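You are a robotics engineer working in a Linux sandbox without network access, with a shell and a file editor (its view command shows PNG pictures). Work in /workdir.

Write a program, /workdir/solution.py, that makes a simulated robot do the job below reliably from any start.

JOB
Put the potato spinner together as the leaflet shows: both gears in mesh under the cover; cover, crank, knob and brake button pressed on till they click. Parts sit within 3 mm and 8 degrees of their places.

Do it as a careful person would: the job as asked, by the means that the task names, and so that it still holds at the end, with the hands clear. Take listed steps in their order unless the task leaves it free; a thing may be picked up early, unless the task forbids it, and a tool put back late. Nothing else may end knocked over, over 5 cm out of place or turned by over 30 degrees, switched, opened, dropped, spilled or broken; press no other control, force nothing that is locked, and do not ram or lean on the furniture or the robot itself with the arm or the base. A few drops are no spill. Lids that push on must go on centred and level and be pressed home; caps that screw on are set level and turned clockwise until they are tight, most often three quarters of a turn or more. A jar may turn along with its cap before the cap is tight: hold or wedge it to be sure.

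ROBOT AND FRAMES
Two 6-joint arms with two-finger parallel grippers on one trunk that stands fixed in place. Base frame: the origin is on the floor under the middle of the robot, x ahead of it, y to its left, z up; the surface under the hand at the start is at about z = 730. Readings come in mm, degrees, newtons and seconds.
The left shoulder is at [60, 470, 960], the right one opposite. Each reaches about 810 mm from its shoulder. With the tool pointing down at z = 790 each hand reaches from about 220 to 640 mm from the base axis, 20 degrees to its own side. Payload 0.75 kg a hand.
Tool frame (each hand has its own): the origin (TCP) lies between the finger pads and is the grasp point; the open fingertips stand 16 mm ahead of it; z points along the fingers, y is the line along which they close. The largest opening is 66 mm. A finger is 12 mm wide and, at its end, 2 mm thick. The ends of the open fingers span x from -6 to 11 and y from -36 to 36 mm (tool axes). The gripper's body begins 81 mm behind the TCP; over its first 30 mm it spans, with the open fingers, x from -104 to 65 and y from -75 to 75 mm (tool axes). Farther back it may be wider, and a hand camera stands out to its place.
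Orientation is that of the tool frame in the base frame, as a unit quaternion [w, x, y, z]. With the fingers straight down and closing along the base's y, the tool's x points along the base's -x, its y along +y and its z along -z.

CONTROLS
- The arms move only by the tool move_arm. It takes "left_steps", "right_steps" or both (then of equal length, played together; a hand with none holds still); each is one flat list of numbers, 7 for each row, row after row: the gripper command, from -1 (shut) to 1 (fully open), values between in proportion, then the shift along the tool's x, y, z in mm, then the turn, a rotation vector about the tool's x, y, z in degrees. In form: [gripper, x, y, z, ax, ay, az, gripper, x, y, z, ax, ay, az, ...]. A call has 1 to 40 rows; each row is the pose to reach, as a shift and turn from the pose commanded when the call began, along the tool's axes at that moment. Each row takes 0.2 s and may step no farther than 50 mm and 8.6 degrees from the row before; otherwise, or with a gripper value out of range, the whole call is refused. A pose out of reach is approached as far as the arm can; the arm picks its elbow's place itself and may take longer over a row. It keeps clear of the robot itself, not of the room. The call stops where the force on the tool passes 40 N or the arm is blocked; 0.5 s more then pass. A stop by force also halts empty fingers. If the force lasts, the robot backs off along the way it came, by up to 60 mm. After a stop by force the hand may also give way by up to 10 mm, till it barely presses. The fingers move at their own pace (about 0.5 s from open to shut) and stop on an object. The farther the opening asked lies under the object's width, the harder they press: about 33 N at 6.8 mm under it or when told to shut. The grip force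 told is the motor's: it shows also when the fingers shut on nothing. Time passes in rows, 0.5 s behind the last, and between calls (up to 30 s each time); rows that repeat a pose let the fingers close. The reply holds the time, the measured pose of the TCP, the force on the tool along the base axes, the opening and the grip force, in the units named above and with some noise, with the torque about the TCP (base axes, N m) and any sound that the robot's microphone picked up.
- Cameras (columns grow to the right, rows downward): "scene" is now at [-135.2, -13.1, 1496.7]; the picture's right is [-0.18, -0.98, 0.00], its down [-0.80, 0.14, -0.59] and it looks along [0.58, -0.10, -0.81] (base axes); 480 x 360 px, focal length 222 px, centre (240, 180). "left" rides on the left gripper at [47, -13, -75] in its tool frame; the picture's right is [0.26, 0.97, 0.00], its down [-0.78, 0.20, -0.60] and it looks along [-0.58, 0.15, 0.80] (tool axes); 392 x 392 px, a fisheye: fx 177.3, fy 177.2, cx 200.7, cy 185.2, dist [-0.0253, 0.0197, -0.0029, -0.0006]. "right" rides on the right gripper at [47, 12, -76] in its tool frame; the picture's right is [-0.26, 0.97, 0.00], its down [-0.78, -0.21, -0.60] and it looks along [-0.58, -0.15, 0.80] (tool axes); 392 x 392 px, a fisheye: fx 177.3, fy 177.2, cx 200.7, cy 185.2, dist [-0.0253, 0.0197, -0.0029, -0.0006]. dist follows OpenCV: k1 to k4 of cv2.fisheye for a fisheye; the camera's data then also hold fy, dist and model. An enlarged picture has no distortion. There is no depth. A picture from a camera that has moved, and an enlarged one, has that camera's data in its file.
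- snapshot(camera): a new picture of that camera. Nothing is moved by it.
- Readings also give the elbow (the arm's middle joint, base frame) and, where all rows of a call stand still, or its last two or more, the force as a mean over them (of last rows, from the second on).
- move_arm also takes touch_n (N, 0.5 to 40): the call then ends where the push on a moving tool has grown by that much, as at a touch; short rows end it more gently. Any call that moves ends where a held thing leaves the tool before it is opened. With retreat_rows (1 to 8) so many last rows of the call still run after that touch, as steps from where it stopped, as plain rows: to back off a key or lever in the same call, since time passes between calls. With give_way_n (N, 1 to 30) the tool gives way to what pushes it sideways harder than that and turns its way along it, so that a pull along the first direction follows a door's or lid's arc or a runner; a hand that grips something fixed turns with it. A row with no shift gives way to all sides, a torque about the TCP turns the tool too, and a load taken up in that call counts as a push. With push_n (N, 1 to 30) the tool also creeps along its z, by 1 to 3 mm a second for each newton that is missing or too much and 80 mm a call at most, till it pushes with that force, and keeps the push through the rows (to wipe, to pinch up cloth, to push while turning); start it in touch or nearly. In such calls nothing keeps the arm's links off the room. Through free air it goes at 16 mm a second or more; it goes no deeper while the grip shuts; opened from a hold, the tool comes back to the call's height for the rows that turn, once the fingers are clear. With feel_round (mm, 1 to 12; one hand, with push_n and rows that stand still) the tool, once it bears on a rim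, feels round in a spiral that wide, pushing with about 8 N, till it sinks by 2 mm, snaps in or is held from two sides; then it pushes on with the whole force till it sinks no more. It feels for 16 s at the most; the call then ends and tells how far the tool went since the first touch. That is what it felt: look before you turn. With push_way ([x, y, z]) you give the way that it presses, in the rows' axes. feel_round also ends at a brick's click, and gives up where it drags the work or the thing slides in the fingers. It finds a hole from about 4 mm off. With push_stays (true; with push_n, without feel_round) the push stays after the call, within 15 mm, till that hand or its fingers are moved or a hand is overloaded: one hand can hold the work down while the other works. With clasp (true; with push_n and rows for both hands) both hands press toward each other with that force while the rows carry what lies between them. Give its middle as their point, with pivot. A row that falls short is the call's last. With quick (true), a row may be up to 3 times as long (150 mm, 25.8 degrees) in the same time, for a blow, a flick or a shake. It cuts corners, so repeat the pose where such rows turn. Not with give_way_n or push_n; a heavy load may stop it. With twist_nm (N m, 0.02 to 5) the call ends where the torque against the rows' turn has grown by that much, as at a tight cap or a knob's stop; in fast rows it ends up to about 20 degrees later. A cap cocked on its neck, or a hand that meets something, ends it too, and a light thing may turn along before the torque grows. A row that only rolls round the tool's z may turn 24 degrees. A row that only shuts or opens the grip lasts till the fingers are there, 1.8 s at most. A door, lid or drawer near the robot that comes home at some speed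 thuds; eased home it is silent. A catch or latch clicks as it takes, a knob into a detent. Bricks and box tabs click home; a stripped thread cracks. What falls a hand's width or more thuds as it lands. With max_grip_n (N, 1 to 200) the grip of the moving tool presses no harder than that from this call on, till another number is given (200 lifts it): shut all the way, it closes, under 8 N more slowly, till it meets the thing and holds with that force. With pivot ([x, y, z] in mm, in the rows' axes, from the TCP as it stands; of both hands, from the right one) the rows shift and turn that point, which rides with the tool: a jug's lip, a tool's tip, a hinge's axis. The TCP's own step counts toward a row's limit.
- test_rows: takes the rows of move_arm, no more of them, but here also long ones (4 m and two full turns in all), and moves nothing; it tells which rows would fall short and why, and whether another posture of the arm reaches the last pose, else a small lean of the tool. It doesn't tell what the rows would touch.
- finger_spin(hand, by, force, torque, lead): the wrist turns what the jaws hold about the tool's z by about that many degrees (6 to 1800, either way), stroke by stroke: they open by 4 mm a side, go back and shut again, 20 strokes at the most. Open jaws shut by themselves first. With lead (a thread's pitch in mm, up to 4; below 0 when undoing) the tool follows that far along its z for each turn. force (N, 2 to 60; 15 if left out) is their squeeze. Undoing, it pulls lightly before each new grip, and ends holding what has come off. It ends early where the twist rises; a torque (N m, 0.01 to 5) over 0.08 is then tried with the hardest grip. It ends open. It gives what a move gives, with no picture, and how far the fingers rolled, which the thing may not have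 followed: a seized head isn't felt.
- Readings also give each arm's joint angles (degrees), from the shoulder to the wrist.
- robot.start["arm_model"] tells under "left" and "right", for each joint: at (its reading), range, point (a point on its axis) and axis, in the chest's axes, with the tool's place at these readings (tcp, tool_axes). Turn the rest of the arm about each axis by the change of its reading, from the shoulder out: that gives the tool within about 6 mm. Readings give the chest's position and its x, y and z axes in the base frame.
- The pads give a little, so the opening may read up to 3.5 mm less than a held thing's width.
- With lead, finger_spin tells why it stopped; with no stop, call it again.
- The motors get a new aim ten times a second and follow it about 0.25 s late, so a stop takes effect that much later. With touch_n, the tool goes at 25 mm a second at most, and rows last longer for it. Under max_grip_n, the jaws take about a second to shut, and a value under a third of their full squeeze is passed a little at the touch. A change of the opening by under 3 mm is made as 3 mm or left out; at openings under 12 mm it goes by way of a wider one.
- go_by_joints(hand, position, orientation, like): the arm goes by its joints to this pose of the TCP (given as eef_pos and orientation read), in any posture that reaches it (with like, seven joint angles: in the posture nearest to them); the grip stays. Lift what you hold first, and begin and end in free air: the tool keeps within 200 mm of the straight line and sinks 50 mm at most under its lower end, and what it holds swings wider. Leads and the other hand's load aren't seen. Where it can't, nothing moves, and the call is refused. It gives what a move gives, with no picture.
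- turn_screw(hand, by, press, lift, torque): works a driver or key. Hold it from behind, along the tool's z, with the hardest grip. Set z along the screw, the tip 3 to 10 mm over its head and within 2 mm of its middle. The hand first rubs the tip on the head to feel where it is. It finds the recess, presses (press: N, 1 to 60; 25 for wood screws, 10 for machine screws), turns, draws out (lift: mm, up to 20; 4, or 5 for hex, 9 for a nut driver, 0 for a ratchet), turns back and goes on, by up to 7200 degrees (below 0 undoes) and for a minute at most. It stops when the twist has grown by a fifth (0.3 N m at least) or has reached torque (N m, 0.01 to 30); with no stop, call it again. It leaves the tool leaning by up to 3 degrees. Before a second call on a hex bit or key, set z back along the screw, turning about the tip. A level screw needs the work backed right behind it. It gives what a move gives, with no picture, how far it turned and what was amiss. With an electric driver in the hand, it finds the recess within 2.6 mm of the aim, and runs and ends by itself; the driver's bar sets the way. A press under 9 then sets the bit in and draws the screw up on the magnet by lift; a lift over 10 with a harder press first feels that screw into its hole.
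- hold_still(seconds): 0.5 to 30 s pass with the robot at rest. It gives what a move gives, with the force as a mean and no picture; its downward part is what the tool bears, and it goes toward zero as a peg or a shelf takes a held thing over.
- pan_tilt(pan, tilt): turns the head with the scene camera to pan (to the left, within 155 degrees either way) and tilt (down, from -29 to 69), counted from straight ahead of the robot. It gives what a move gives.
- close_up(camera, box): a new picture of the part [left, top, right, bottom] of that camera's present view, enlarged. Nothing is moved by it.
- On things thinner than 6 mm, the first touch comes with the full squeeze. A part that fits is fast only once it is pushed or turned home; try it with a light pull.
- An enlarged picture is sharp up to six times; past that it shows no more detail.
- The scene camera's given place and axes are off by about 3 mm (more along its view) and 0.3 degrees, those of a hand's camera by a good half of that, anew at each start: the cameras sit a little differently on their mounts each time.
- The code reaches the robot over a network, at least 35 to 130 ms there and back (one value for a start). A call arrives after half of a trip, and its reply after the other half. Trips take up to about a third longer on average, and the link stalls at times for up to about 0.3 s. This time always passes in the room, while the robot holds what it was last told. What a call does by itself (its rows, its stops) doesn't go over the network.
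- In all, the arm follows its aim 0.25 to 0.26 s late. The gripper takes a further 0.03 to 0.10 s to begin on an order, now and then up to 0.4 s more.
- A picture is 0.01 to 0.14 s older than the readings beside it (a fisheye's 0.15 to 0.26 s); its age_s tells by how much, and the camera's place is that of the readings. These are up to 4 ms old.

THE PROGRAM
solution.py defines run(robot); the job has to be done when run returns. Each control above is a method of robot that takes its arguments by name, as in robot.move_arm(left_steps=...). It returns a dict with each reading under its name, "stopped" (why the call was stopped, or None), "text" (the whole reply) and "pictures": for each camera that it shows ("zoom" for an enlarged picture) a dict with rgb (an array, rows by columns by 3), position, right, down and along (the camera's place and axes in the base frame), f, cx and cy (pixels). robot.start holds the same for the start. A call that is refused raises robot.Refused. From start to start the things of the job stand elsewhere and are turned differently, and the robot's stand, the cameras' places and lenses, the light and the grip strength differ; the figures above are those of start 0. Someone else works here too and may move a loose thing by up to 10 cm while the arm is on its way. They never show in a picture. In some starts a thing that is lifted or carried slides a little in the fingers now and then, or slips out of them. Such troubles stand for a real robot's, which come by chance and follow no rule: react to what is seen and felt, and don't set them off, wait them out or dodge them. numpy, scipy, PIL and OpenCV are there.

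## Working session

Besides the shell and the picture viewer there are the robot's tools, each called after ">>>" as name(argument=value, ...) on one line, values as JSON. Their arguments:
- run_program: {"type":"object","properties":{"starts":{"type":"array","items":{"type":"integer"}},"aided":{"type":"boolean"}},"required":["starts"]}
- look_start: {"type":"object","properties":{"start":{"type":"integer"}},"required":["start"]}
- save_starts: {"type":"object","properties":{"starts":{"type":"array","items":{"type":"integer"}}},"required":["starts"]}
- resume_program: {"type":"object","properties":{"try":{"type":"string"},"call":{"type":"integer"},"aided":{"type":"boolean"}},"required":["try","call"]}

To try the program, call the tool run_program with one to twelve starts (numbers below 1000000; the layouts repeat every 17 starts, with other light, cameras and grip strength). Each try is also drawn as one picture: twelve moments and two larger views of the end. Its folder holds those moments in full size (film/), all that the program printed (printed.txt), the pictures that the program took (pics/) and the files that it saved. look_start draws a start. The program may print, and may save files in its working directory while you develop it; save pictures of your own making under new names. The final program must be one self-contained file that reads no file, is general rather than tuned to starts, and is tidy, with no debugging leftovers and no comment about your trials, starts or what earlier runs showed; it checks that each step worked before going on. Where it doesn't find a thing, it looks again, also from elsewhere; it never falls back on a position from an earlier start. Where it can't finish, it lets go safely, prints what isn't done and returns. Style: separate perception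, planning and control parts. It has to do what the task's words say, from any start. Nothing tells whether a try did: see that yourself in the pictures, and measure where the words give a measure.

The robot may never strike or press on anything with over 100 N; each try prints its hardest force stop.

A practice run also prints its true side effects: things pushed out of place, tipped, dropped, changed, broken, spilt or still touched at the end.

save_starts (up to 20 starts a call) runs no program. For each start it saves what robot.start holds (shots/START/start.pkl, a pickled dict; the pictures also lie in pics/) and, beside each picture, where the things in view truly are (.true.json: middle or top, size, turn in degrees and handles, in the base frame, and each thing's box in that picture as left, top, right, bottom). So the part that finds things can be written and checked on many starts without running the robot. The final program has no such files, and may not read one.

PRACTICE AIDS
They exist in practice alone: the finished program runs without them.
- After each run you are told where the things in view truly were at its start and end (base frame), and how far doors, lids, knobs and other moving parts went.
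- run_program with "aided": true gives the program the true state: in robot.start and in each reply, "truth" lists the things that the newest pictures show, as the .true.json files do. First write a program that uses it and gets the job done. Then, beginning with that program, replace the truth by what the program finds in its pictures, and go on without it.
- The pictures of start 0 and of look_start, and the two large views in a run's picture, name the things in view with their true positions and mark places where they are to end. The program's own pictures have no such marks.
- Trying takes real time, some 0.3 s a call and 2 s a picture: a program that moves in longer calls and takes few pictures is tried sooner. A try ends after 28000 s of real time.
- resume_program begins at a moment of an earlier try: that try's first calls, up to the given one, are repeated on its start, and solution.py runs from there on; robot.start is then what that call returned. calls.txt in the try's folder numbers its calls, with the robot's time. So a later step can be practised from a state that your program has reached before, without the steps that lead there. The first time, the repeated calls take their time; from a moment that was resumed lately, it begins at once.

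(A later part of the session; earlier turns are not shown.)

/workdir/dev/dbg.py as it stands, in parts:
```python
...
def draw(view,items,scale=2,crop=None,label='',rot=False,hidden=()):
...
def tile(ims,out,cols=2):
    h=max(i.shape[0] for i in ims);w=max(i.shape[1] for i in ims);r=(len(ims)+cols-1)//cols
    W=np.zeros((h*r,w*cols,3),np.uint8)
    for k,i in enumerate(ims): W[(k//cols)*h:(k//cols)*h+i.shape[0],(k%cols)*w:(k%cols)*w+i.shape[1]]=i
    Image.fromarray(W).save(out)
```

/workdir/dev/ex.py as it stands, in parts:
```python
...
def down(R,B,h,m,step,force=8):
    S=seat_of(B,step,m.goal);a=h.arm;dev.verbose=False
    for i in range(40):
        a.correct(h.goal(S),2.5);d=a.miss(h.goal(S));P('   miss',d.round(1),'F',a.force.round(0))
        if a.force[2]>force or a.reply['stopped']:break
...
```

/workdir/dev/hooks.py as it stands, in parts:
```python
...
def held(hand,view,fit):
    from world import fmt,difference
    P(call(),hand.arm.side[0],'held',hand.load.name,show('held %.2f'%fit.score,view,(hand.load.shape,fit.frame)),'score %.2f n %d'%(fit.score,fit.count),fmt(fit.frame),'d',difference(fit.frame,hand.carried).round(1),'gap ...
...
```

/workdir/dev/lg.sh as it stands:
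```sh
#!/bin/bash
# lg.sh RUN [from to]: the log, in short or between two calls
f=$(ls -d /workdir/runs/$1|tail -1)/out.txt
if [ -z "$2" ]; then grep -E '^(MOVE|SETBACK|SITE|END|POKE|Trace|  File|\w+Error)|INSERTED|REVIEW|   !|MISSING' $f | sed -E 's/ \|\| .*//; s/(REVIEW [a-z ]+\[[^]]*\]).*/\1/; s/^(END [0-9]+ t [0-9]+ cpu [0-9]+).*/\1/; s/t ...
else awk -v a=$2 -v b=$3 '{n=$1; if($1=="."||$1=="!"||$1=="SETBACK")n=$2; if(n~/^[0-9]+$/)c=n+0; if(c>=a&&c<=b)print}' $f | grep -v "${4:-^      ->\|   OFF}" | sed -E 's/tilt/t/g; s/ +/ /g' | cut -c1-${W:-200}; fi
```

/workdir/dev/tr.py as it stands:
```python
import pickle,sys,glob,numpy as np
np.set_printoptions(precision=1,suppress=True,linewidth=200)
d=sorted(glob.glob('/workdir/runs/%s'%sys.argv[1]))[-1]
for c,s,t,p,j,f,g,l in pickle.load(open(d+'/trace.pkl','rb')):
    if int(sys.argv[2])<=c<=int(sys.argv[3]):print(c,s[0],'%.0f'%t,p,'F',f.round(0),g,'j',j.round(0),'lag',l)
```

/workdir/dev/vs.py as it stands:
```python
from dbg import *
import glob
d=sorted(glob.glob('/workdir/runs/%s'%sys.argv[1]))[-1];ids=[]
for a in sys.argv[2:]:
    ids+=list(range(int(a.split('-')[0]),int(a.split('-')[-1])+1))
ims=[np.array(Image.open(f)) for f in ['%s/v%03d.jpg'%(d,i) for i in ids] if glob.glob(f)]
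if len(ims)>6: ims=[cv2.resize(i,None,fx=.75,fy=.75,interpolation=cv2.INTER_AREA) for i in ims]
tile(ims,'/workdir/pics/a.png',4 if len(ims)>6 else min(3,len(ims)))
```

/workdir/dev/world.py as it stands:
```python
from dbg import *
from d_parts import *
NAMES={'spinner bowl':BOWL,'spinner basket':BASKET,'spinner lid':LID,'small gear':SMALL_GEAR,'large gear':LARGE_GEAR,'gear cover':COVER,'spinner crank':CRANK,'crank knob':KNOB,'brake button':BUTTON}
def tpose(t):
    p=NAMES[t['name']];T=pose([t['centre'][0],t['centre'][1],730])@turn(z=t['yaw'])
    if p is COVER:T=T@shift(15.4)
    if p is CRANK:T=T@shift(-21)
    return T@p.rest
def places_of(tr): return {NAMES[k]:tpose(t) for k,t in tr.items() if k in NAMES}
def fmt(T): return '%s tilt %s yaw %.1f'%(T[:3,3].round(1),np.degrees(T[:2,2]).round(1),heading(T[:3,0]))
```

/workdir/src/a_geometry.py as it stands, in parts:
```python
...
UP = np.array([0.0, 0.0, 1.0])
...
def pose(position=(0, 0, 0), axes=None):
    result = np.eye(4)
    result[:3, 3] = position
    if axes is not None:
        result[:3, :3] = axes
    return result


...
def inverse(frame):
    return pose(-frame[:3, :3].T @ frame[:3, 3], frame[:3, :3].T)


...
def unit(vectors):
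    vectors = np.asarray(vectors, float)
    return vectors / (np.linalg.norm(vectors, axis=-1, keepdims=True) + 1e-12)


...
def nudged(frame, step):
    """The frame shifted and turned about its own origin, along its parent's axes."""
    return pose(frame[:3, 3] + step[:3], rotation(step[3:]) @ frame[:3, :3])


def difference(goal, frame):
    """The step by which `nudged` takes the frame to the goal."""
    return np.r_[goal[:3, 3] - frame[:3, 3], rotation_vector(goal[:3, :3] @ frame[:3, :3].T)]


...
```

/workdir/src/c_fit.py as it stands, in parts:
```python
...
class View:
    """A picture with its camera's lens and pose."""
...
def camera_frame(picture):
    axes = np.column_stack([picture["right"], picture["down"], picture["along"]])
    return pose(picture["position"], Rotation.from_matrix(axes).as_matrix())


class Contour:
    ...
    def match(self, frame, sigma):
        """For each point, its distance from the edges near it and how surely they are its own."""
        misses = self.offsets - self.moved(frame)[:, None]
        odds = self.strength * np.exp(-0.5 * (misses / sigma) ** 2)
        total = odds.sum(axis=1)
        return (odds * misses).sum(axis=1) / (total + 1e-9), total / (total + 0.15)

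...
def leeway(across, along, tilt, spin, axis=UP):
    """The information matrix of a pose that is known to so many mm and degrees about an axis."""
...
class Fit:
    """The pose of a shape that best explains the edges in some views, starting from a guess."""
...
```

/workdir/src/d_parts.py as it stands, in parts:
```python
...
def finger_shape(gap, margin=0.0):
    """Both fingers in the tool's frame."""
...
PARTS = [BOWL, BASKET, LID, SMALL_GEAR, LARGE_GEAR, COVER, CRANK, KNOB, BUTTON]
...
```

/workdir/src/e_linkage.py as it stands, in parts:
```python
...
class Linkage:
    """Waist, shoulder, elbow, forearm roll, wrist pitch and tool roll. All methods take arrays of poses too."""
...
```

```bash
cd /workdir && dev/lg.sh 030_start7 825 866 '^      ->\|   OFF' | cut -c1-200; dev/lg.sh 030_start10 928 940 ; cd dev; python vs.py 030_start7 133 134 135 137 140 152
```

```text
 . 825 [ 1.2 -3.6 -18.2 -0.8 0.3 -0.3] F [-2. 9. -0.] b -4
 . 826 [ 0.4 -0.8 -17.8 -0.6 0.3 -0.4] F [-4. 11. 0.] b -4
 . 827 [ 1. 3. -18.2 0.3 0.3 0.2] F [-0. -2. 1.] b -2
 . 828 [ 0.1 2. -16.2 0.3 0.2 0.2] F [ 1. -6. 0.] b -3
 . 829 [ -0.6 2.4 -15.3 0.3 0.5 0.6] F [ 2. -8. 4.] b 0
 . 830 [ -0.8 2.3 -15.4 0.6 0.5 0.2] F [ 2. -7. 2.] b -1
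 . 831 [ -0.2 1.5 -15.5 0.6 0.6 0.4] F [ 3. -10. 5.] b 1
 . 832 [ 0.2 1.4 -15.5 0.6 0.4 0.3] F [ 1. -4. 5.] b 1
 . 833 [ 0.3 1.4 -15.6 0.7 0.4 0.3] F [ 2. -6. 6.] b 2
 . 834 [ 0.5 1.4 -15.5 0.8 0.3 0.2] F [-0. -2. 6.] b 3
 . 835 [ 0.9 0.8 -15.7 0.5 0.2 0.3] F [-1. 4. 6.] b 2
 . 836 [ 0.9 0.8 -15.7 0.5 0.2 0.3] F [-1. -0. 9.] b 5
837 l held knob v134 score 0.75 n 401 [358.3 -67.7 881.9] t [-0.2 0.7] yaw 154.9 d [-0.2 -0.3 -0.2 -0.2 -0.1 -0. ] gap 25.2
 INSERTED knob [-1. -1. 15.5 -0.7 -0.2 -0.3]
857 l sight lid v135 score 0.78 n 247 share 0.33 [402.8 19. 827.9] t [0.2 0.1] yaw -119.0 d [-0.1 -0.3 0.3 -0.1 -0. -0.2]
858 l sight crank v136 score 0.78 n 15 share 0.03 [380.2 -27.4 855.7] t [-1.2 0.6] yaw -117.5 d [ 0.1 -1.5 -0.1 -0.4 -0.8 -0.4]
859 l held knob v137 score 0.75 n 402 [358.9 -67.2 892.6] t [-0.1 0.4] yaw 155.0 d [ 0.3 0.1 -0.2 0. -0.1 -0. ] gap 25.2
 . 859 [ -0.1 -0.8 -25.8 0.4 0.1 0.2] F [ 1. -3. 2.] b -2
 . 860 [ -0.6 -2.2 -25.4 0.1 0.2 -0.1] F [-1. 5. 2.] b -2
 . 861 [ 0.7 -1.8 -21.8 -0.1 0.1 0. ] F [-2. 7. 0.] b -3
 . 862 [ 0.7 -2. -17.6 -0.5 0. -0.1] F [-3. 9. 1.] b -3
 . 863 [ 0. 0. -16.2 -0.3 0. -0.1] F [-3. 11. 0.] b -4
 . 864 [ -0.3 0.4 -15.3 -0.3 0. -0.1] F [-2. 7. 1.] b -2
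 . 865 [ -0.6 1.2 -14.9 -0.2 0.2 -0.1] F [-1. 5. 2.] b -1
 . 866 [ -1.1 2.7 -14.9 0.3 0.3 -0.1] F [1. 1. 4.] b 0
928 l held knob v154 score 0.68 n 405 [359.3 122.8 895.4] t [-0.5 0.6] yaw -174.4 d [ 0.4 -0.1 -0.5 -0.4 -0.2 -0. ] gap 25.3
 . 928 [ -0.1 -1. -26.3 0.6 0.5 -0.2] F [ 1. -2. 3.] b -2
 . 929 [ -0.4 -0.4 -23.7 0.6 0.5 -0.1] F [ 1. -1. 3.] b -2
 . 930 [ 0.8 -1.4 -19.3 -0.1 0.1 0. ] F [-2. 4. 0.] b -5
 . 931 [ 0.8 -1.4 -17.3 -0.2 -0. 0.1] F [-3. 4. 1.] b -4
 . 932 [ 1. -1.6 -15.9 -0.4 -0.2 -0. ] F [-4. 6. -0.] b -5
 . 933 [ 1.2 -0.7 -14.2 -0.4 -0.3 0.2] F [-2. 6. 1.] b -4
 . 934 [ -0.4 -0.6 -11.7 -0.5 -0.3 0.3] F [-3. 6. 1.] b -4
 . 935 [ -1.2 -0.6 -11.8 -0.4 -0.1 -0. ] F [-2. 4. 5.] b 0
 . 936 [ -2. -0.6 -12.2 -0.2 0.2 -0.1] F [-2. 4. 8.] b 3
 . 937 [ -2.9 -0.6 -11.8 -0.4 0.6 -0.1] F [-4. 9. 10.] b 6
938 l held knob v155 score 0.68 n 435 [361.6 122.7 881.2] t [ 0.8 -1.2] yaw -174.5 d [-0.5 0.2 0.3 0.8 1.3 0. ] gap 25.3
 INSERTED knob [ 2.4 0.9 12.1 1.2 0.8 0.1]
```

View /workdir/pics/a.png

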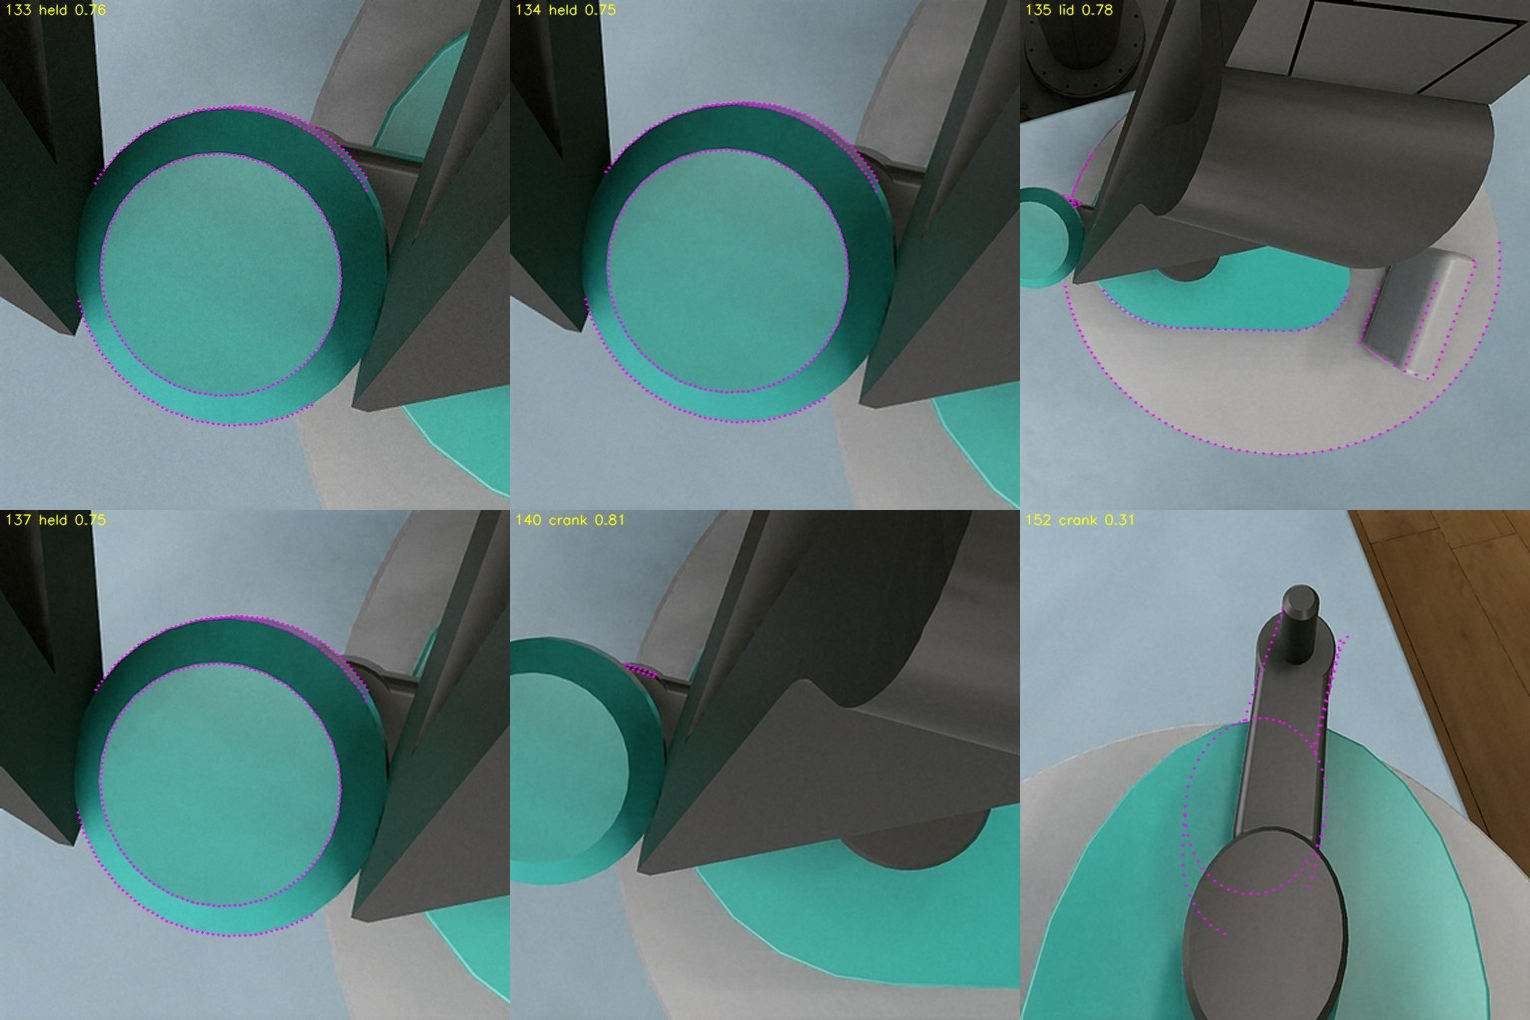

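```bash
cd /workdir && for s in 0 1 5 8 9 11 12 13 14; do echo "== $s"; dev/lg.sh 030_start$s | grep -E "SETB|  ?!|INSERTED" | awk '/INSERTED/{n=split($0,a,/[][]/); split(a[2],b," "); if(b[3]<4.5) next} /snap/{printf "%s; ", $0; next} {print}' | sed -E 's/ +/ /g; s/heard: snap//g; s/! [0-9]+ [lr] \[[^]]*\] //g'; echo; done
```

```text
== 0
 F [ 5. 4. 22.] ; F [ 3. -2. 22.] ; F [ 1. 5. 16.] ; INSERTED brake button [ 0.4 -0.3 4.6 -0.2 0.6 -0.4]
 F [-6. -6. 8.] ; 
== 1
SETBACK 429 the small gear has slipped in the fingers
 F [ 0. -3. 22.] ; SETBACK 784 the crank has slipped in the fingers
 F [-2. 1. 24.] ; F [ 6. 1. 17.] ; F [-0. 2. 6.] ; 
== 5
 F [ 1. 0. 21.] ; F [-1. -0. 20.] ; F [ -3. -10. 16.] ; F [-2. 2. 7.] ; 
== 8
 INSERTED large gear [ 2. -2.1 18.2 -0.3 -0.4 -0.1]
 F [ 2. -1. 1.] stopped in row 7 (left hand): the held thing left the tool; the commanded pose is now the measured one
SETBACK 610 the cover has fallen out of the fingers
 F [-1. -4. 20.] ; F [ 3. 4. 24.] ; F [ 5. -5. 16.] ; F [ 1. -2. 12.] ; 
== 9
SETBACK 228 the fingers do not get round the basket
 F [-2. 2. 23.] ; INSERTED crank [ 1.4 0.5 16.7 0.1 -0.5 -0.1]
 INSERTED crank [ 2.3 0.7 16.5 0.6 -0.5 -0.1]
 INSERTED crank [ 0.5 1.5 17.6 0.7 -1.3 3.3]
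 INSERTED crank [ 2.6 1.9 16.1 -0.2 0.4 -3. ]
 INSERTED crank [ 1.2 1.2 16.3 0.3 -0.4 0.2]
SETBACK 863 the crank does not go on
 INSERTED crank [ 1.3 0.3 17.6 0.3 -0.4 0.2]
 INSERTED crank [ 0.6 0.5 17.4 0. 0.1 0.1]
 INSERTED crank [ 2.5 1.1 17.3 0.4 -0.1 2.9]
 INSERTED crank [ 2.1 4. 16.5 -0.1 0.3 -3.1]
 INSERTED crank [-0.3 0.3 15.8 -0.1 -0.6 0.1]
SETBACK 1068 the crank does not go on
 F [-3. 6. 20.] ; F [ 8. -1. 16.] ; INSERTED brake button [ 0.7 0.6 7.6 1.3 -0.8 -0.1]
 INSERTED brake button [ 1.4 1.1 5.3 1. -0.8 0.1]
 F [ 0. 1. 10.] ; 
== 11
 F [ 0. 2. 24.] ; F [-4. 6. 21.] ; F [ 5. 4. 14.] ; F [3. 3. 8.] ; 
== 12
 F [-1. 2. 2.] stopped in row 2 (left hand): the held thing left the tool; the commanded pose is now the measured one
 F [ 3. 2. 23.] ; F [ 2. 2. 24.] ; F [-8. 5. 16.] ; F [ 2. -2. 11.] ; 
== 13
 F [ 2. -3. 22.] ; F [ 2. -1. 23.] ; F [ 2. 6. 17.] ; F [2. 3. 9.] ; 
== 14
 F [ 0. -1. 24.] ; F [-2. 1. 20.] ; F [11. 4. 22.] ; F [ 6. -8. 7.] ; 
```

```bash
cd /workdir && dev/lg.sh 030_start3 712 730; python dev/tr.py 030_start3 716 729; dev/lg.sh 030_start10 60 80;  python dev/tr.py 030_start10 72 79
```

```text
713 LOOK v109 t 892 cpu 34
MOVE crank right final w26 2.7 [ 424.7 -277.7 750.6] t [-24.9 14.3] yaw -29.8 > [361.3 86.7 874.8] t [23. 17.1] yaw -143.4
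716 r sight lid v110 score 0.75 n 361 share 1.00 [338.6 55.7 828.8] t [0.2 0.2] yaw 50.6 d [ 3. 2. -0.2 -0.2 0.2 0. ]
719 r sight crank v111 score 0.70 n 352 share 1.00 [ 419.1 -275. 729.8] t [ 0.6 -0.2] yaw 165.1 d [-1.9 0.6 -0.2 0.2 0.6 -0.1]
726 r sight crank v112 score 0.62 n 469 share 0.95 [ 419.2 -274.5 730.1] t [ 0.4 -0.4] yaw 165.1 d [ 0.1 0.5 0.3 0.2 -0.1 0. ]
 down [ -1.8 -2.8 -14.9 -0.1 -0.6 0.3] [-9. -1. 14.]
SETBACK 728 the fingers do not get round the crank || bowl [336, 53] y69 t0 z730 | basket [337, 53] y140 t0 z741 | lid [338, 53] y50 t0 z816 | small gear [337, 53] y-130 t0 z832 | large gear [367, 88]
717 r 906 [ 439.5 -222.1  841.9] F [10.  5. -2.] 66.0 j [  25.   37.   80.   17.   79. -106.] lag [-0.3 -1.2  1.  -0.3 -0.1 -0.3]
718 r 908 [ 427.1 -271.5  814.5] F [1. 1. 2.] 66.0 j [  16.   38.   87.   25.   79. -141.] lag [-0.5  0.1  1.1 -0.4 -0.6 -0. ]
720 r 910 [ 422.8 -276.1  797.5] F [1. 1. 3.] 40.0 j [  16.   40.   89.   25.   77. -143.] lag [-0.2  0.4  0.4 -0.7 -0.   0.3]
721 r 911 [ 419.9 -277.6  785.6] F [-5. -0.  2.] 40.0 j [  16.   41.   89.   25.   77. -143.] lag [-0.3  0.3  0.1 -0.5 -0.3  0.1]
722 r 912 [ 420.7 -277.7  779.7] F [-8. -1.  2.] 40.0 j [  16.   42.   88.   25.   76. -143.] lag [-0.2  0.3 -0.2 -0.5 -0.3  0.2]
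723 r 913 [ 422.7 -277.1  776. ] F [-8. -3.  3.] 40.0 j [  16.   43.   88.   25.   76. -143.] lag [-0.2  0.2 -0.2 -0.5 -0.2  0.1]
724 r 914 [ 423.1 -276.8  773.8] F [-8. -1.  3.] 40.0 j [  16.   43.   87.   25.   76. -143.] lag [-0.2  0.2 -0.  -0.5 -0.3  0.1]
725 r 915 [ 423.5 -276.9  772.6] F [-8. -3.  4.] 40.0 j [  16.   43.   87.   25.   76. -143.] lag [-0.2  0.2  0.  -0.5 -0.3 -0. ]
727 r 916 [ 423.4 -275.4  765.4] F [-7. -2.  6.] 40.0 j [  16.   44.   87.   25.   75. -144.] lag [-0.2  0.2  0.3 -0.7 -0.8 -0.1]
728 r 917 [ 424.7 -274.   765.4] F [-9. -1. 14.] 40.2 j [  16.   45.   87.   26.   75. -144.] lag [-0.3  0.6  0.7 -1.  -1.6 -0.6]
729 r 918 [ 426.2 -273.5  765.1] F [-1.  0.  8.] 40.2 j [  16.   44.   87.   26.   75. -144.] lag [-0.3 -0.2  0.7 -1.1 -1.1 -0.6]
61 l sight crank v29 score 0.70 n 386 share 1.00 [432.7 109.4 728.8] t [-0.6 0.4] yaw -70.6 d [-1.4 -2.8 -1.4 -0. -0.5 0.6]
68 l sight crank v30 score 0.64 n 433 share 0.89 [432.6 109.8 730.8] t [-0.5 0.2] yaw -71.0 d [-0.2 -0.6 1.5 0.1 -0.1 -0. ]
 down [ 0.1 -0.7 4.5 -0.3 -0.2 -0.3] [-8. 9. 2.]
SETBACK 78 the fingers do not get round the crank || bowl [586, 109] y85 t0 z730 | basket [566, 357] y178 t0 z730 | lid [540, -123] y93 t0 z730 | small gear [342, -143] y-140 t0 z730 | large gear [421
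72 l 107 [447.2  65.3 766.8] F [-2.  2.  2.] 22.3 j [-50.  52.  64.  11.  61. -72.] lag [ 0.3 -0.2  1.3 -0.2 -0.7 -0.5]
73 l 108 [447.2  65.6 765.3] F [ 2. -2.  3.] 22.3 j [-50.  52.  64.  11.  61. -72.] lag [ 0.2 -0.1  1.3 -0.1 -0.7 -0.3]
74 l 109 [445.8  67.2 762.2] F [ 3. -2.  2.] 22.3 j [-50.  52.  64.  11.  60. -73.] lag [ 0.3 -0.1  0.9 -0.3 -0.5 -0.1]
75 l 110 [445.5  67.7 760.5] F [-4.  6.  2.] 22.3 j [-50.  53.  64.  11.  60. -73.] lag [ 0.2 -0.1  0.7 -0.3 -0.5 -0.1]
76 l 111 [444.9  68.6 758.7] F [-8. 10.  2.] 22.3 j [-50.  53.  64.  11.  60. -72.] lag [ 0.2  0.  -0.  -0.2 -0.3 -0.1]
77 l 112 [446.3  67.1 758.4] F [-8. 10.  2.] 22.3 j [-50.  53.  63.  11.  61. -73.] lag [ 0.2  0.1 -0.2 -0.3 -0.2  0.1]
78 l 113 [447.1  67.1 759.4] F [-8.  9.  2.] 22.3 j [-50.  53.  63.  11.  61. -73.] lag [ 0.1  0.2 -0.3 -0.2 -0.3  0.2]
79 l 114 [447.8  66.4 759.8] F [ 0. -1. -1.] 22.3 j [-50.  53.  63.  11.  61. -72.] lag [ 0.2 -0.7 -0.1 -0.3 -0.2  0.1]
```

```bash
cd /workdir && dev/lg.sh 030_start9 | grep -A3 "MOVE crank"| grep MOVE; dev/lg.sh 030_start9 735 775; python dev/tr.py 030_start9 748 760;  dev/lg.sh 030_start9 205 229; 
```

```text
MOVE crank right stop w26 6.2 [ 346.8 -133.7 750.8] t [2.6 9.6] yaw -106.0 > [ 415. -200.5 750.1] t [-0. -9.9] yaw 90.0
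MOVE crank right final w26 2.5 [ 416.2 -205.8 750.6] t [-7.3 27.7] yaw -75.2 > [465.9 1. 874.8] t [28.1 5.7] yaw -168.5
MOVE crank right final w26 2.8 [ 413.5 -206. 751.3] t [-7.8 27.8] yaw -74.5 > [462.9 5.7 874.8] t [27.3 8.6] yaw -162.6
MOVE crank right final w26 3.1 [ 415. -201.3 750.1] t [-4.3 19.5] yaw 103.3 > [462.1 5.2 873.8] t [18.6 6.1] yaw 18.1
 . 735 [ -1.5 -0.2 -16.7 -0.1 0.7 -0.2] F [6. 9. 5.] b 2
 . 736 [ -1.1 0.5 -17. -0.2 0.6 0.1] F [2. 1. 5.] b 2
 . 737 [ -0.9 0.3 -17. -0.4 0.4 0.5] F [1. 2. 7.] b 3
 . 738 [ -1.3 -0.5 -16.8 -0.4 0.7 0.1] F [2. 3. 8.] b 4
739 r held crank v111 score 0.57 n 368 [467.8 6.7 870.7] t [-0.5 -0.1] yaw 0.9 d [ 0.1 0. -0.1 -0.3 0.2 -0. ] gap 24.7
 INSERTED crank [ 1.4 0.5 16.7 0.1 -0.5 -0.1]
759 r sight lid v112 score 0.76 n 281 share 0.90 [420.7 5.3 829.3] t [ 0.7 -0.9] yaw 1.9 d [ 0.2 0.2 -0. -0.1 -0. 0. ]
760 r held crank v113 score 0.57 n 378 [465.2 5.9 876. ] t [-0.1 0.4] yaw 1.1 d [-0.2 0.3 0. -0.4 -0.3 0. ] gap 24.7
 . 760 [ 1.2 0.3 -22.1 0.4 0.1 0.3] F [-4. -6. 0.] b -3
 . 761 [ -0.1 -0.2 -21. 0.6 0.6 0. ] F [-0. 1. 2.] b -1
 . 762 [ -0.8 0.1 -18.6 0.1 0.2 0.1] F [1. 2. 2.] b -1
 . 763 [ -0.9 0.5 -17.3 0.1 0.3 0.1] F [1. 1. 2.] b -1
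 . 764 [ -1.2 0.7 -16.5 0.1 0.6 0.1] F [-2. -3. 3.] b -0
 . 765 [ -1.5 0.5 -16.6 -0.1 0.7 0.3] F [-2. -2. 6.] b 2
 . 766 [ -1.8 0.2 -16.6 -0.1 0.8 0.3] F [-2. -4. 7.] b 4
 . 767 [ -2. -0.8 -16.4 -0.4 0.7 -0. ] F [-1. -0. 8.] b 5
768 r held crank v114 score 0.57 n 368 [468.7 6.9 870.5] t [-0.5 -0.6] yaw 1.3 d [ 0.3 -0.2 0.1 0.2 0.2 -0.2] gap 24.7
 INSERTED crank [ 2.3 0.7 16.5 0.6 -0.5 -0.1]
748 r 976 [465.8   7.3 902.4] F [ 7. 12. -3.] 24.7 j [ 57.  42.  63. -32.  50.  58.] lag [-0.2 -1.6  0.8  0.  -0.3  0.2]
749 r 977 [465.1   6.1 899.9] F [ 7. 11. -1.] 24.7 j [ 57.  42.  63. -32.  50.  57.] lag [-0.2 -1.4  0.6 -0.1 -0.4  0.4]
750 r 978 [464.9   6.  898.6] F [ 6. 10. -1.] 24.7 j [ 57.  42.  64. -32.  50.  58.] lag [-0.3 -1.2  0.3  0.2 -0.1  0.2]
751 r 979 [465.1   5.6 898.8] F [ 2.  3. -1.] 24.7 j [ 57.  42.  64. -32.  50.  58.] lag [-0.2 -0.8  0.1  0.3 -0.   0.2]
752 r 980 [464.6   5.4 898.2] F [-2. -3. -1.] 24.7 j [ 57.  42.  63. -31.  50.  58.] lag [-0.2 -0.6  0.2 -0.3 -0.4  0.5]
753 r 981 [464.8   5.6 898.3] F [-5. -7. -0.] 24.7 j [ 57.  42.  63. -31.  50.  58.] lag [-0.2 -0.4  0.2 -0.3 -0.5  0.5]
754 r 982 [465.7   5.8 898.8] F [ -6. -10.   0.] 24.7 j [ 57.  43.  63. -32.  50.  58.] lag [-0.3 -0.3  0.6 -0.1 -0.9  0.5]
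755 r 983 [466.5   5.9 898.6] F [-4. -6.  1.] 24.7 j [ 57.  43.  63. -32.  50.  58.] lag [-0.2 -0.2  0.9 -0.2 -1.1  0.5]
756 r 984 [466.8   6.9 898.6] F [ 0. -1.  2.] 24.7 j [ 57.  43.  63. -32.  50.  58.] lag [ 0.2 -0.1  1.1 -0.1 -0.9  0.4]
757 r 985 [466.6   6.6 898.2] F [-0.  0.  1.] 24.7 j [ 57.  43.  63. -32.  50.  58.] lag [ 0.2 -0.   0.7  0.  -0.3  0.2]
758 r 986 [464.9   5.2 894. ] F [-4. -6.  0.] 24.7 j [ 57.  43.  63. -31.  50.  58.] lag [ 0.2 -0.1  0.7 -0.4 -0.8  0.2]
206 LOOK v42 t 287 cpu 20
MOVE basket left final w23 0.3 [544.6 285.9 804.6] t [6.4 7.4] yaw -131.2 > [421.4 8.5 814.1] t [ 7. -7.] yaw 135.0
209 l sight bowl v43 score 0.66 n 541 share 0.87 [421.3 5.2 730.1] t [-0.1 -0.4] yaw -0.0 d [-0.4 -3. 0.1 0.4 -0.1 -0. ]
 key [0.44 0.44 0.29]
212 l sight basket v44 score 0.69 n 1038 share 0.96 [544.6 284. 731.6] t [0.1 0.3] yaw 2.6 d [-0. -2.2 0. -0.3 -0.1 -1.2]
220 l sight basket v45 score 0.78 n 810 share 0.90 [544.8 284.3 731. ] t [0. 0.1] yaw 2.6 d [ 0.1 0.1 -0.5 0.2 -0.1 0. ]
 down [ 0.8 -0.3 5. -0.1 -0.5 -0.1] [-8. 3. 1.]
SETBACK 228 the fingers do not get round the basket || bowl [420, 6] y-108 t0 z730 | basket [542, 287] y-88 t0 z730 | lid [531, -196] y-91 t0 z730 | small gear [314, -341] y-12 t0 z730 | large gear [3
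```

```bash
cd /workdir/dev; python vs.py 030_start9 109 110 111 112 114 117
```

```text
(no output)
```

View /workdir/pics/a.png

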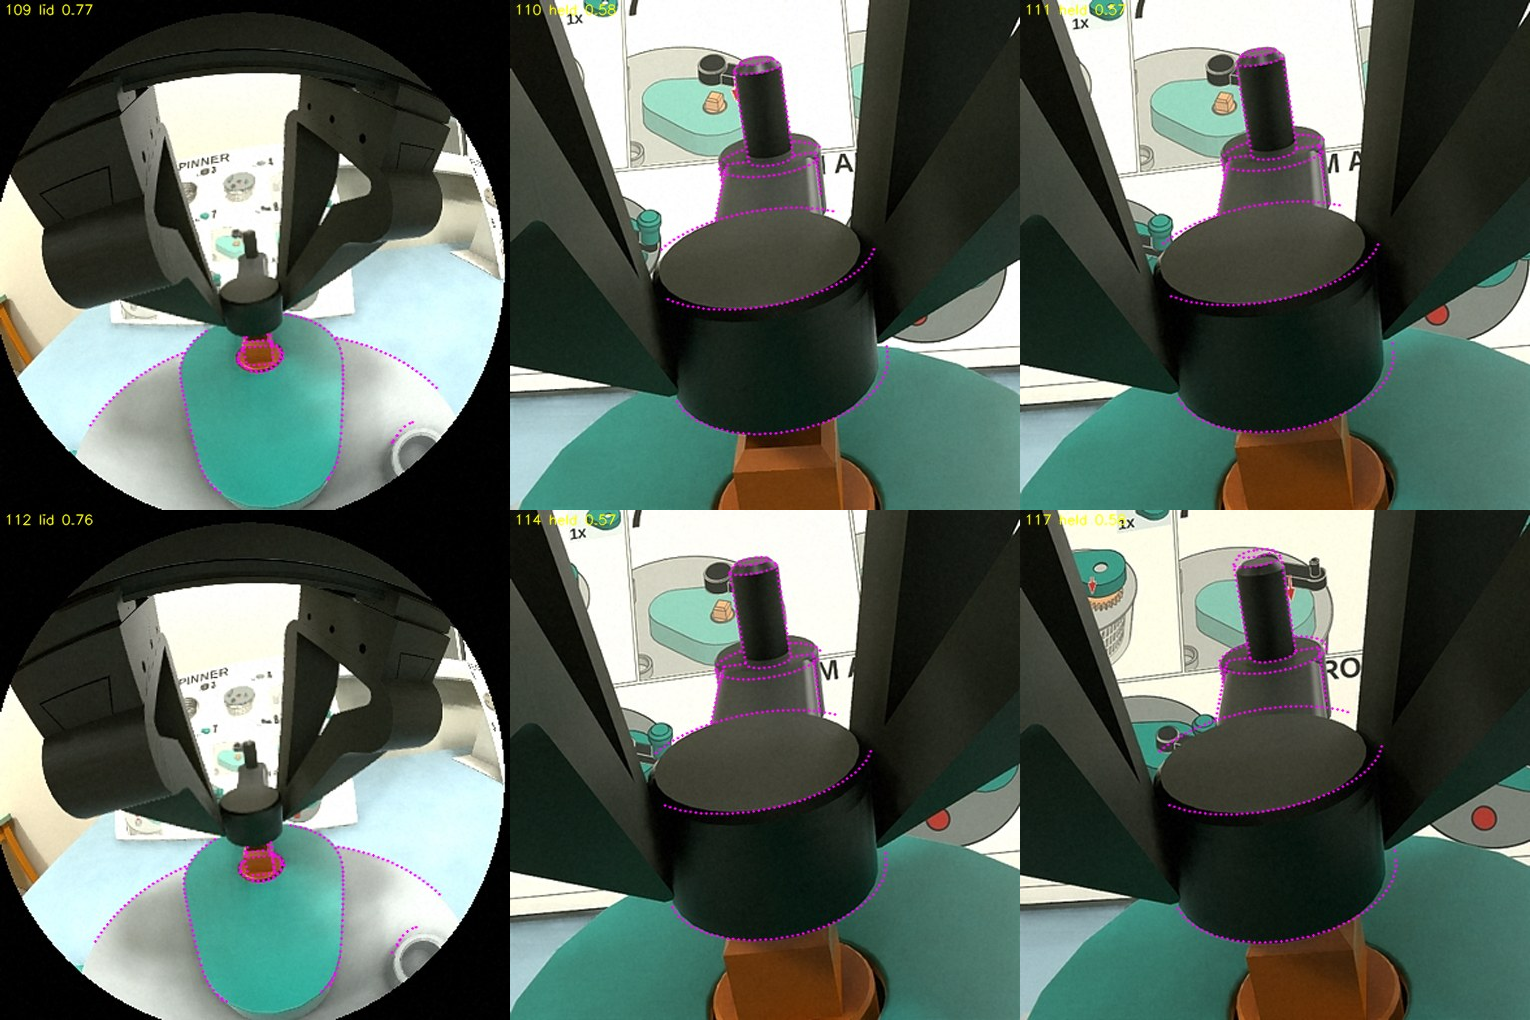

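```bash
cd /workdir && cat > dev/st.py <<'E'
"st.py RUN: statistics of a batch"
import sys,glob,re,numpy as np,collections
np.set_printoptions(precision=1,suppress=True,linewidth=200)
num=lambda s:np.array([float(x) for x in s.split()])
ins=collections.defaultdict(list);held=collections.defaultdict(list);rev=collections.defaultdict(list);gate=collections.defaultdict(list);down=collections.defaultdict(list)
ENTRY={'basket':10,'lid':21,'small gear':13,'large gear':18.8,'cover':15.5,'crank':12,'knob':16.8,'brake button':9.55}
for f in sorted(glob.glob('/workdir/runs/%s_*/out.txt'%sys.argv[1])):
    first=False;desc=[]
    for l in open(f):
        m=re.match(r'MOVE ([a-z ]+?) (left|right)',l)
        if m:part=m[1]
        m=re.match(r'\s+down \[(.*?)\]',l)
        if m:down[part].append(num(m[1]))
        if l.startswith('   gap'):first=True
        m=re.match(r'\d+ . held ([a-z ]+) v\d+ score (\S+).* d \[(.*?)\]',l)
        if m:
            if first:held[m[1]].append(np.r_[float(m[2])*10,num(m[3])])
            first=False
        m=re.match(r'\s+\. \d+ \[(.*?)\]',l)
        if m:desc.append(num(m[1]))
        elif 'INSERTED' not in l and 'held' not in l and '!' not in l:desc=[]
        m=re.match(r'\s+INSERTED ([a-z ]+) \[(.*?)\]',l)
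        if m:
            ins[m[1]].append(num(m[2]));d=[x for x in desc if -x[2]<ENTRY[m[1]]+1]
            if d:gate[m[1]].append(np.hypot(*d[0][:2]))
            desc=[]
        m=re.match(r'\s+REVIEW ([a-z ]+) \[(.*?)\]',l)
        if m:rev[m[1]].append(num(m[2]))
for p in ENTRY:
    h=np.array(held[p]);i=np.array(ins[p]);ok=i[i[:,2]<5];r=np.array(rev[p]);d=np.array(down[p])
    print('%-12s'%p,'n',len(i),'fail',len(i)-len(ok),'score',np.percentile(h[:,0],[0,50]),'held dz %.1f+-%.1f'%(h[:,3].mean(),h[:,3].std()),'dxy max %.1f'%np.hypot(h[:,1],h[:,2]).max(),'ins z %.1f+-%.1f'%(ok[:,2].mean(),ok[:,2].std()),'rev z %.1f+-%.1f'%(r[:,2].mean(),r[:,2].std()),'down z',np.percentile(d[:,2],[0,50,100]),'xy %.1f'%np.hypot(d[:,0],d[:,1]).max())
    print('     gate',np.sort(gate[p]))
E
python dev/st.py 030; ls runs/030_start9/pics | head -8; ls runs/030_start9/pics | wc -l; cat dev/pfit.py; sed -n 1,30p dev/dbg.py
```

```text
basket       n 12 fail 0 score [6.9 7.5] held dz -0.3+-0.2 dxy max 3.2 ins z -0.0+-0.3 rev z 0.9+-0.6 down z [-0.8  0.6  5. ] xy 0.9
     gate [0.1 0.6 0.7 0.9 1.  1.1 1.1 1.1 1.2 1.2 1.8 5.8]
lid          n 12 fail 0 score [6.7 7.1] held dz 0.2+-0.3 dxy max 2.1 ins z -1.6+-0.6 rev z -0.8+-1.3 down z [-1.2 -0.4  2.2] xy 1.4
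     gate [0.6 0.6 0.8 0.8 0.8 0.9 1.  1.  1.3 1.6 1.8 3.2]
small gear   n 12 fail 0 score [7.  7.8] held dz -0.1+-0.6 dxy max 3.3 ins z 2.6+-0.2 rev z 3.5+-0.5 down z [-1.5  0.3  1.7] xy 1.2
     gate [0.1 0.5 0.5 0.8 0.9 1.  1.1 1.1 1.2 1.4 1.5 2.1]
large gear   n 13 fail 1 score [7.2 7.7] held dz 0.0+-0.2 dxy max 2.7 ins z 0.9+-0.9 rev z 1.3+-0.7 down z [-0.8  0.5  2.9] xy 1.0
     gate [0.1 0.2 0.3 0.3 0.4 0.5 0.5 0.6 0.6 0.9 1.2 1.7 2.2]
cover        n 12 fail 0 score [5.  6.4] held dz -2.3+-4.0 dxy max 5.0 ins z 2.1+-0.9 rev z 1.0+-0.3 down z [-0.8  0.1  0.5] xy 1.1
     gate [0.3 0.4 0.4 0.4 0.6 0.7 1.1 1.1 1.6 1.6 2.1]
crank        n 21 fail 10 score [0.  6.6] held dz 0.8+-1.2 dxy max 5.3 ins z 2.8+-0.5 rev z 2.0+-0.9 down z [-14.9  -0.3   4.5] xy 4.9
     gate [0.2 0.4 0.5 0.6 0.6 0.7 1.  1.3 1.4 1.4 1.7]
knob         n 16 fail 5 score [6.4 7.5] held dz 0.8+-1.0 dxy max 2.8 ins z -0.2+-1.0 rev z 1.6+-1.0 down z [-0.8  0.1  2.4] xy 0.9
     gate [0.1 0.2 0.3 0.4 0.6 0.9 0.9 1.2 1.3 1.4 1.4 1.6 1.9 2.  2.1 2.4]
brake button n 10 fail 2 score [6.2 7. ] held dz 0.0+-0.4 dxy max 3.3 ins z 2.2+-1.2 rev z 2.2+-1.0 down z [-0.8  1.2  3.7] xy 0.9
     gate [0.1 0.3 0.4 0.4 0.6 0.6 0.6 0.9 1.1 2.1]
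000_left.json
000_left.png
000_right.json
000_right.png
000_scene.json
000_scene.png
004_zoom.json
004_zoom.png
400
from dbg import *
def pfit(build,p,obs,fixed=(),sig0=1.5,stages=(8,5,4,3,3,2.5),priors=None):
    "obs: list of (view,T). returns params, poses"
    p=dict(p);p0=dict(p);keys=[k for k in p if k not in fixed];Ts=[T.copy() for v,T in obs];T0=[T.copy() for T in Ts]
    n=len(keys)+6*len(obs)
    for st in stages:
        s=build(p);cs=[];idx=[]
        for (v,_),T in zip(obs,Ts):
            c=Contour(v,s,T,spacing=2,most=1500);c.find_edges(np.ceil(st));cs.append(c);idx.append((s.last[0][c.keep],s.last[1][c.keep]))
        pts=lambda s,i:s.start[idx[i][0]]+(s.end-s.start)[idx[i][0]]*idx[i][1][:,None]
        J=[np.zeros((len(c.points),n)) for c in cs]
        for a,k in enumerate(keys):
            q=dict(p);q[k]+=0.003;s2=build(q)
            if len(s2.start)!=len(s.start):print('topology',k);continue
            for i,c in enumerate(cs):
                J[i][:,a]=np.sum((c.view.project(apply(Ts[i],pts(s2,i)))-c.pixels)*c.normals,1)/0.003
        for i,c in enumerate(cs):J[i][:,len(keys)+6*i:len(keys)+6*i+6]=c.gradient(Ts[i])
        J=np.concatenate(J)
        for sg in np.geomspace(st/2,st/4,4):
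            s=build(p)
            for i,c in enumerate(cs):c.points=pts(s,i)
            m,t=map(np.concatenate,zip(*[c.match(T,sg) for c,T in zip(cs,Ts)]))
            w=t/sg**2/5
            H=J.T@(J*w[:,None]);g=J.T@(w*m)
            for a,k in enumerate(keys):H[a,a]+=1/sig0**2;g[a]+=(p0[k]-p[k])/sig0**2
            for i in range(len(obs)):
                o=len(keys)+6*i;Pm=leeway(20,20,4,4) if priors is None else priors[i];H[o:o+6,o:o+6]+=Pm;g[o:o+6]+=Pm@difference(T0[i],Ts[i])
            d=np.linalg.solve(H,g)
            for a,k in enumerate(keys):p[k]+=d[a]
            Ts=[nudged(T,d[len(keys)+6*i:][:6]) for i,T in enumerate(Ts)]
    sd=np.sqrt(np.diag(np.linalg.inv(H)))
    print('score %.2f rms %.2f'%(t.mean(),np.sqrt((t*m*m).sum()/t.sum())),' '.join('%s=%.2f(%.2f)'%(k,p[k],sd[a]) for a,k in enumerate(keys)))
    return p,Ts
def locate0(v,s,T,yaws=(0,),R=160,scales=(0.93,1,1.07)):
    best=None
    for a in yaws:
      for k in scales:
        T1=pose(T[:3,3],rotation([0,0,a])@T[:3,:3])
        T1[:3,3]=v.eye+(T1[:3,3]-v.eye)*k
        sc,d=slide(v,s,T1,R)
        if best is None or sc>best[0]:best=(sc,d,T1,a)
    sc,d,T1,a=best
    c=v.project(T1[:3,3]);T1[:3,3]=v.eye+v.rays(c+d)*length(T1[:3,3]-v.eye)
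    return T1
import sys; sys.path[:0]=['/workdir/src','/workdir/dev']
from c_fit import *
import pickle
from PIL import Image
np.set_printoptions(precision=2,suppress=True,linewidth=170)
def draw(view,items,scale=2,crop=None,label='',rot=False,hidden=()):
    im=cv2.resize(view.rgb,None,fx=scale,fy=scale,interpolation=cv2.INTER_CUBIC)
    cols=[(255,0,255),(0,255,0),(255,255,0),(0,128,255),(255,0,0),(255,255,255)]
    for i,(s,T) in enumerate(items):
        c=Contour(view,s,T,[x for j,x in enumerate(items) if j!=i]+list(hidden),spacing=4,most=3000)
        for p in c.pixels:
            q=(p+.5)*scale-.5
            cv2.circle(im,(int(q[0]*16),int(q[1]*16)),12,cols[i%6],-1,cv2.LINE_AA,4)
    if crop is not None: im=im[int(crop[1]*scale):int(crop[3]*scale),int(crop[0]*scale):int(crop[2]*scale)]
    if rot: im=im[::-1,::-1]
    im=np.ascontiguousarray(im)
    if label: cv2.putText(im,label,(4,14),0,.45,(255,255,0),1,cv2.LINE_AA)
    return im
def tile(ims,out,cols=2):
    h=max(i.shape[0] for i in ims);w=max(i.shape[1] for i in ims);r=(len(ims)+cols-1)//cols
    W=np.zeros((h*r,w*cols,3),np.uint8)
    for k,i in enumerate(ims): W[(k//cols)*h:(k//cols)*h+i.shape[0],(k%cols)*w:(k%cols)*w+i.shape[1]]=i
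    Image.fromarray(W).save(out)
```

```bash
cd /workdir && ls runs/030_start9/pics | sed -n '100,104p;396,400p'; cat runs/030_start9/pics/004_zoom.json | head -c 700; echo; grep -c . runs/030_start9/calls.txt; grep -n "close_up\|snapshot" runs/030_start9/calls.txt | sed -n '1,3p;100,102p' | cut -c1-200; python - <<'E'
import json
for t in json.load(open('/workdir/shots/0/pics/000_scene.true.json')):
    if 'spin' in t['name'] or 'gear' in t['name'] or 'knob' in t['name'] or 'button' in t['name']:print({k:v for k,v in t.items() if k not in('box',)})
E
```

```text
1165_zoom.png
1175_zoom.json
1175_zoom.png
1190_zoom.json
1190_zoom.png
987_right.png
988_zoom.json
988_zoom.png
995_zoom.json
995_zoom.png
{"position": [-132.9, -13.6, 1499.8], "right": [-0.1807, -0.9835, 0.0], "down": [-0.7722, 0.1419, -0.6194], "along": [0.6092, -0.1119, -0.7851], "f": 401.1, "cx": 293.5, "cy": 149.5, "age_s": 0.096}
1506
3:3 7.6 s close_up
4:4 8.3 s close_up
5:5 9.1 s close_up
640:640 845.8 s close_up
649:649 855.0 s close_up
665:665 871.6 s close_upTraceback (most recent call last):
  File "<stdin>", line 3, in <module>
TypeError: string indices must be integers, not 'str'
```

```bash
cd /workdir/dev && cat > data.py <<'E'
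"views of parts from the logs: (kind, score, view in the program's world, pose)"
from world import *
from g_sight import *
from e_linkage import *
import glob,re,json
num=lambda s:np.array([float(x) for x in s.split()])
BY={p.name:p for p in PARTS}
def unfmt(pos,tilt,yaw):
    t=np.radians(tilt);z=np.r_[t,np.sqrt(max(0,1-t@t))];h=np.array([np.cos(np.radians(yaw)),np.sin(np.radians(yaw)),0]);x=unit(h-UP*(h@z)/max(z[2],1e-3))
    return pose(pos,np.c_[x,np.cross(z,x),z])
def picture(d,call):
    f=[g for g in glob.glob('%s/pics/%03d_*.json'%(d,call)) if 'true' not in g][0];p=json.load(open(f));p['rgb']=np.array(Image.open(f[:-4]+'png').convert('RGB'));return p
ST=pickle.load(open('/workdir/shots/0/start.pkl','rb'));LK={s[0]:Linkage(ST,s) for s in('left','right')}
def entries(run,name,kinds=('held','sight')):
    for d in sorted(glob.glob('/workdir/runs/%s*'%run)):
        tr=pickle.load(open(d+'/trace.pkl','rb'));err={'l':np.zeros(12),'r':np.zeros(12)}
        for l in open(d+'/out.txt'):
            m=re.match(r'(\d+) (.) (held|sight) ([a-z ]+) v(\d+) score (\S+) n (\d+).*?\[(.*?)\] tilt \[(.*?)\] yaw (\S+)',l)
            if m:
                side=m[2]
                if m[4]==name and m[3] in kinds:
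                    c=int(m[1]);t=[x for x in tr if x[0]<c and x[1][0]==side][-1]
                    yield dict(d=d,call=c,side=side,kind=m[3],v=int(m[5]),score=float(m[6]),n=int(m[7]),T=unfmt(num(m[8]),num(m[9]),float(m[10])),joints=t[4],gap=t[6],pos=t[3],err=err[side].copy())
            m=re.match(r'\s+->.*err \[(.*?)\]',l)
            if m:err[side]=num(m[1])
def view_of(e):
    p=picture(e['d'],e['call']);L=LK[e['side']];s={'l':'left','r':'right'}[e['side']]
    w,x,y,z=ST[s+'_orientation'];given=inverse(pose(ST[s+'_eef_pos'],Rotation.from_quat([x,y,z,w]).as_matrix()))@camera_frame(ST['pictures'][s])
    cam=camera_frame(p);reading=L.tool(e['joints']);reading[:3,3]=cam[:3,3]-reading[:3,:3]@given[:3,3]
    tool=pose(e['pos'],L.tool(e['joints']+e['err'][:6])[:3,:3])
    v=View(p,tool@nudged(given,e['err'][6:])@inverse(reading@given)@cam);v.blockers=[(finger_shape(e['gap'],2.0),tool)];v.tool=tool
    return v
E
cat > t30.py <<'E'
from data import *
name=sys.argv[1];E=[e for e in entries('030',name,sys.argv[2].split(',')) if e['n']>150 and e['score']>.5];print(len(E))
rng=np.random.default_rng(int(sys.argv[3]));ims=[]
for i in rng.choice(len(E),6,replace=False):
    e=E[i];v=view_of(e);f=Fit([v],BY[name].shape,e['T'],leeway(3,3,2,2),reach=6)
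    print(e['d'][-10:],e['call'],e['score'],round(f.score,2),difference(f.frame,e['T']).round(1))
    ims.append(draw(v,[(BY[name].shape,f.frame)],1.3,rot=True))
tile(ims,'/workdir/pics/a.png',3)
E
python t30.py crank held,sight 1
```

```text
232
030_start7 779 0.65 0.19 [ 0.  -1.2 -1.8  1.   0.2 -0.7]Traceback (most recent call last):
  File "/workdir/dev/t30.py", line 5, in <module>
    e=E[i];v=view_of(e);f=Fit([v],BY[name].shape,e['T'],leeway(3,3,2,2),reach=6)
             ~~~~~~~^^^
  File "/workdir/dev/data.py", line 27, in view_of
    p=picture(e['d'],e['call']);L=LK[e['side']];s={'l':'left','r':'right'}[e['side']]
  File "/workdir/dev/data.py", line 12, in picture
    f=[g for g in glob.glob('%s/pics/%03d_*.json'%(d,call)) if 'true' not in g][0];p=json.load(open(f));p['rgb']=np.array(Image.open(f[:-4]+'png').convert('RGB'));return p
      ~~~~~~~~~~~~~~~~~~~~~~~~~~~~~~~~~~~~~~~~~~~~~~~~~~~~~~~~~~~~~~~~~~~~~~~~~^^^
IndexError: list index out of range
```

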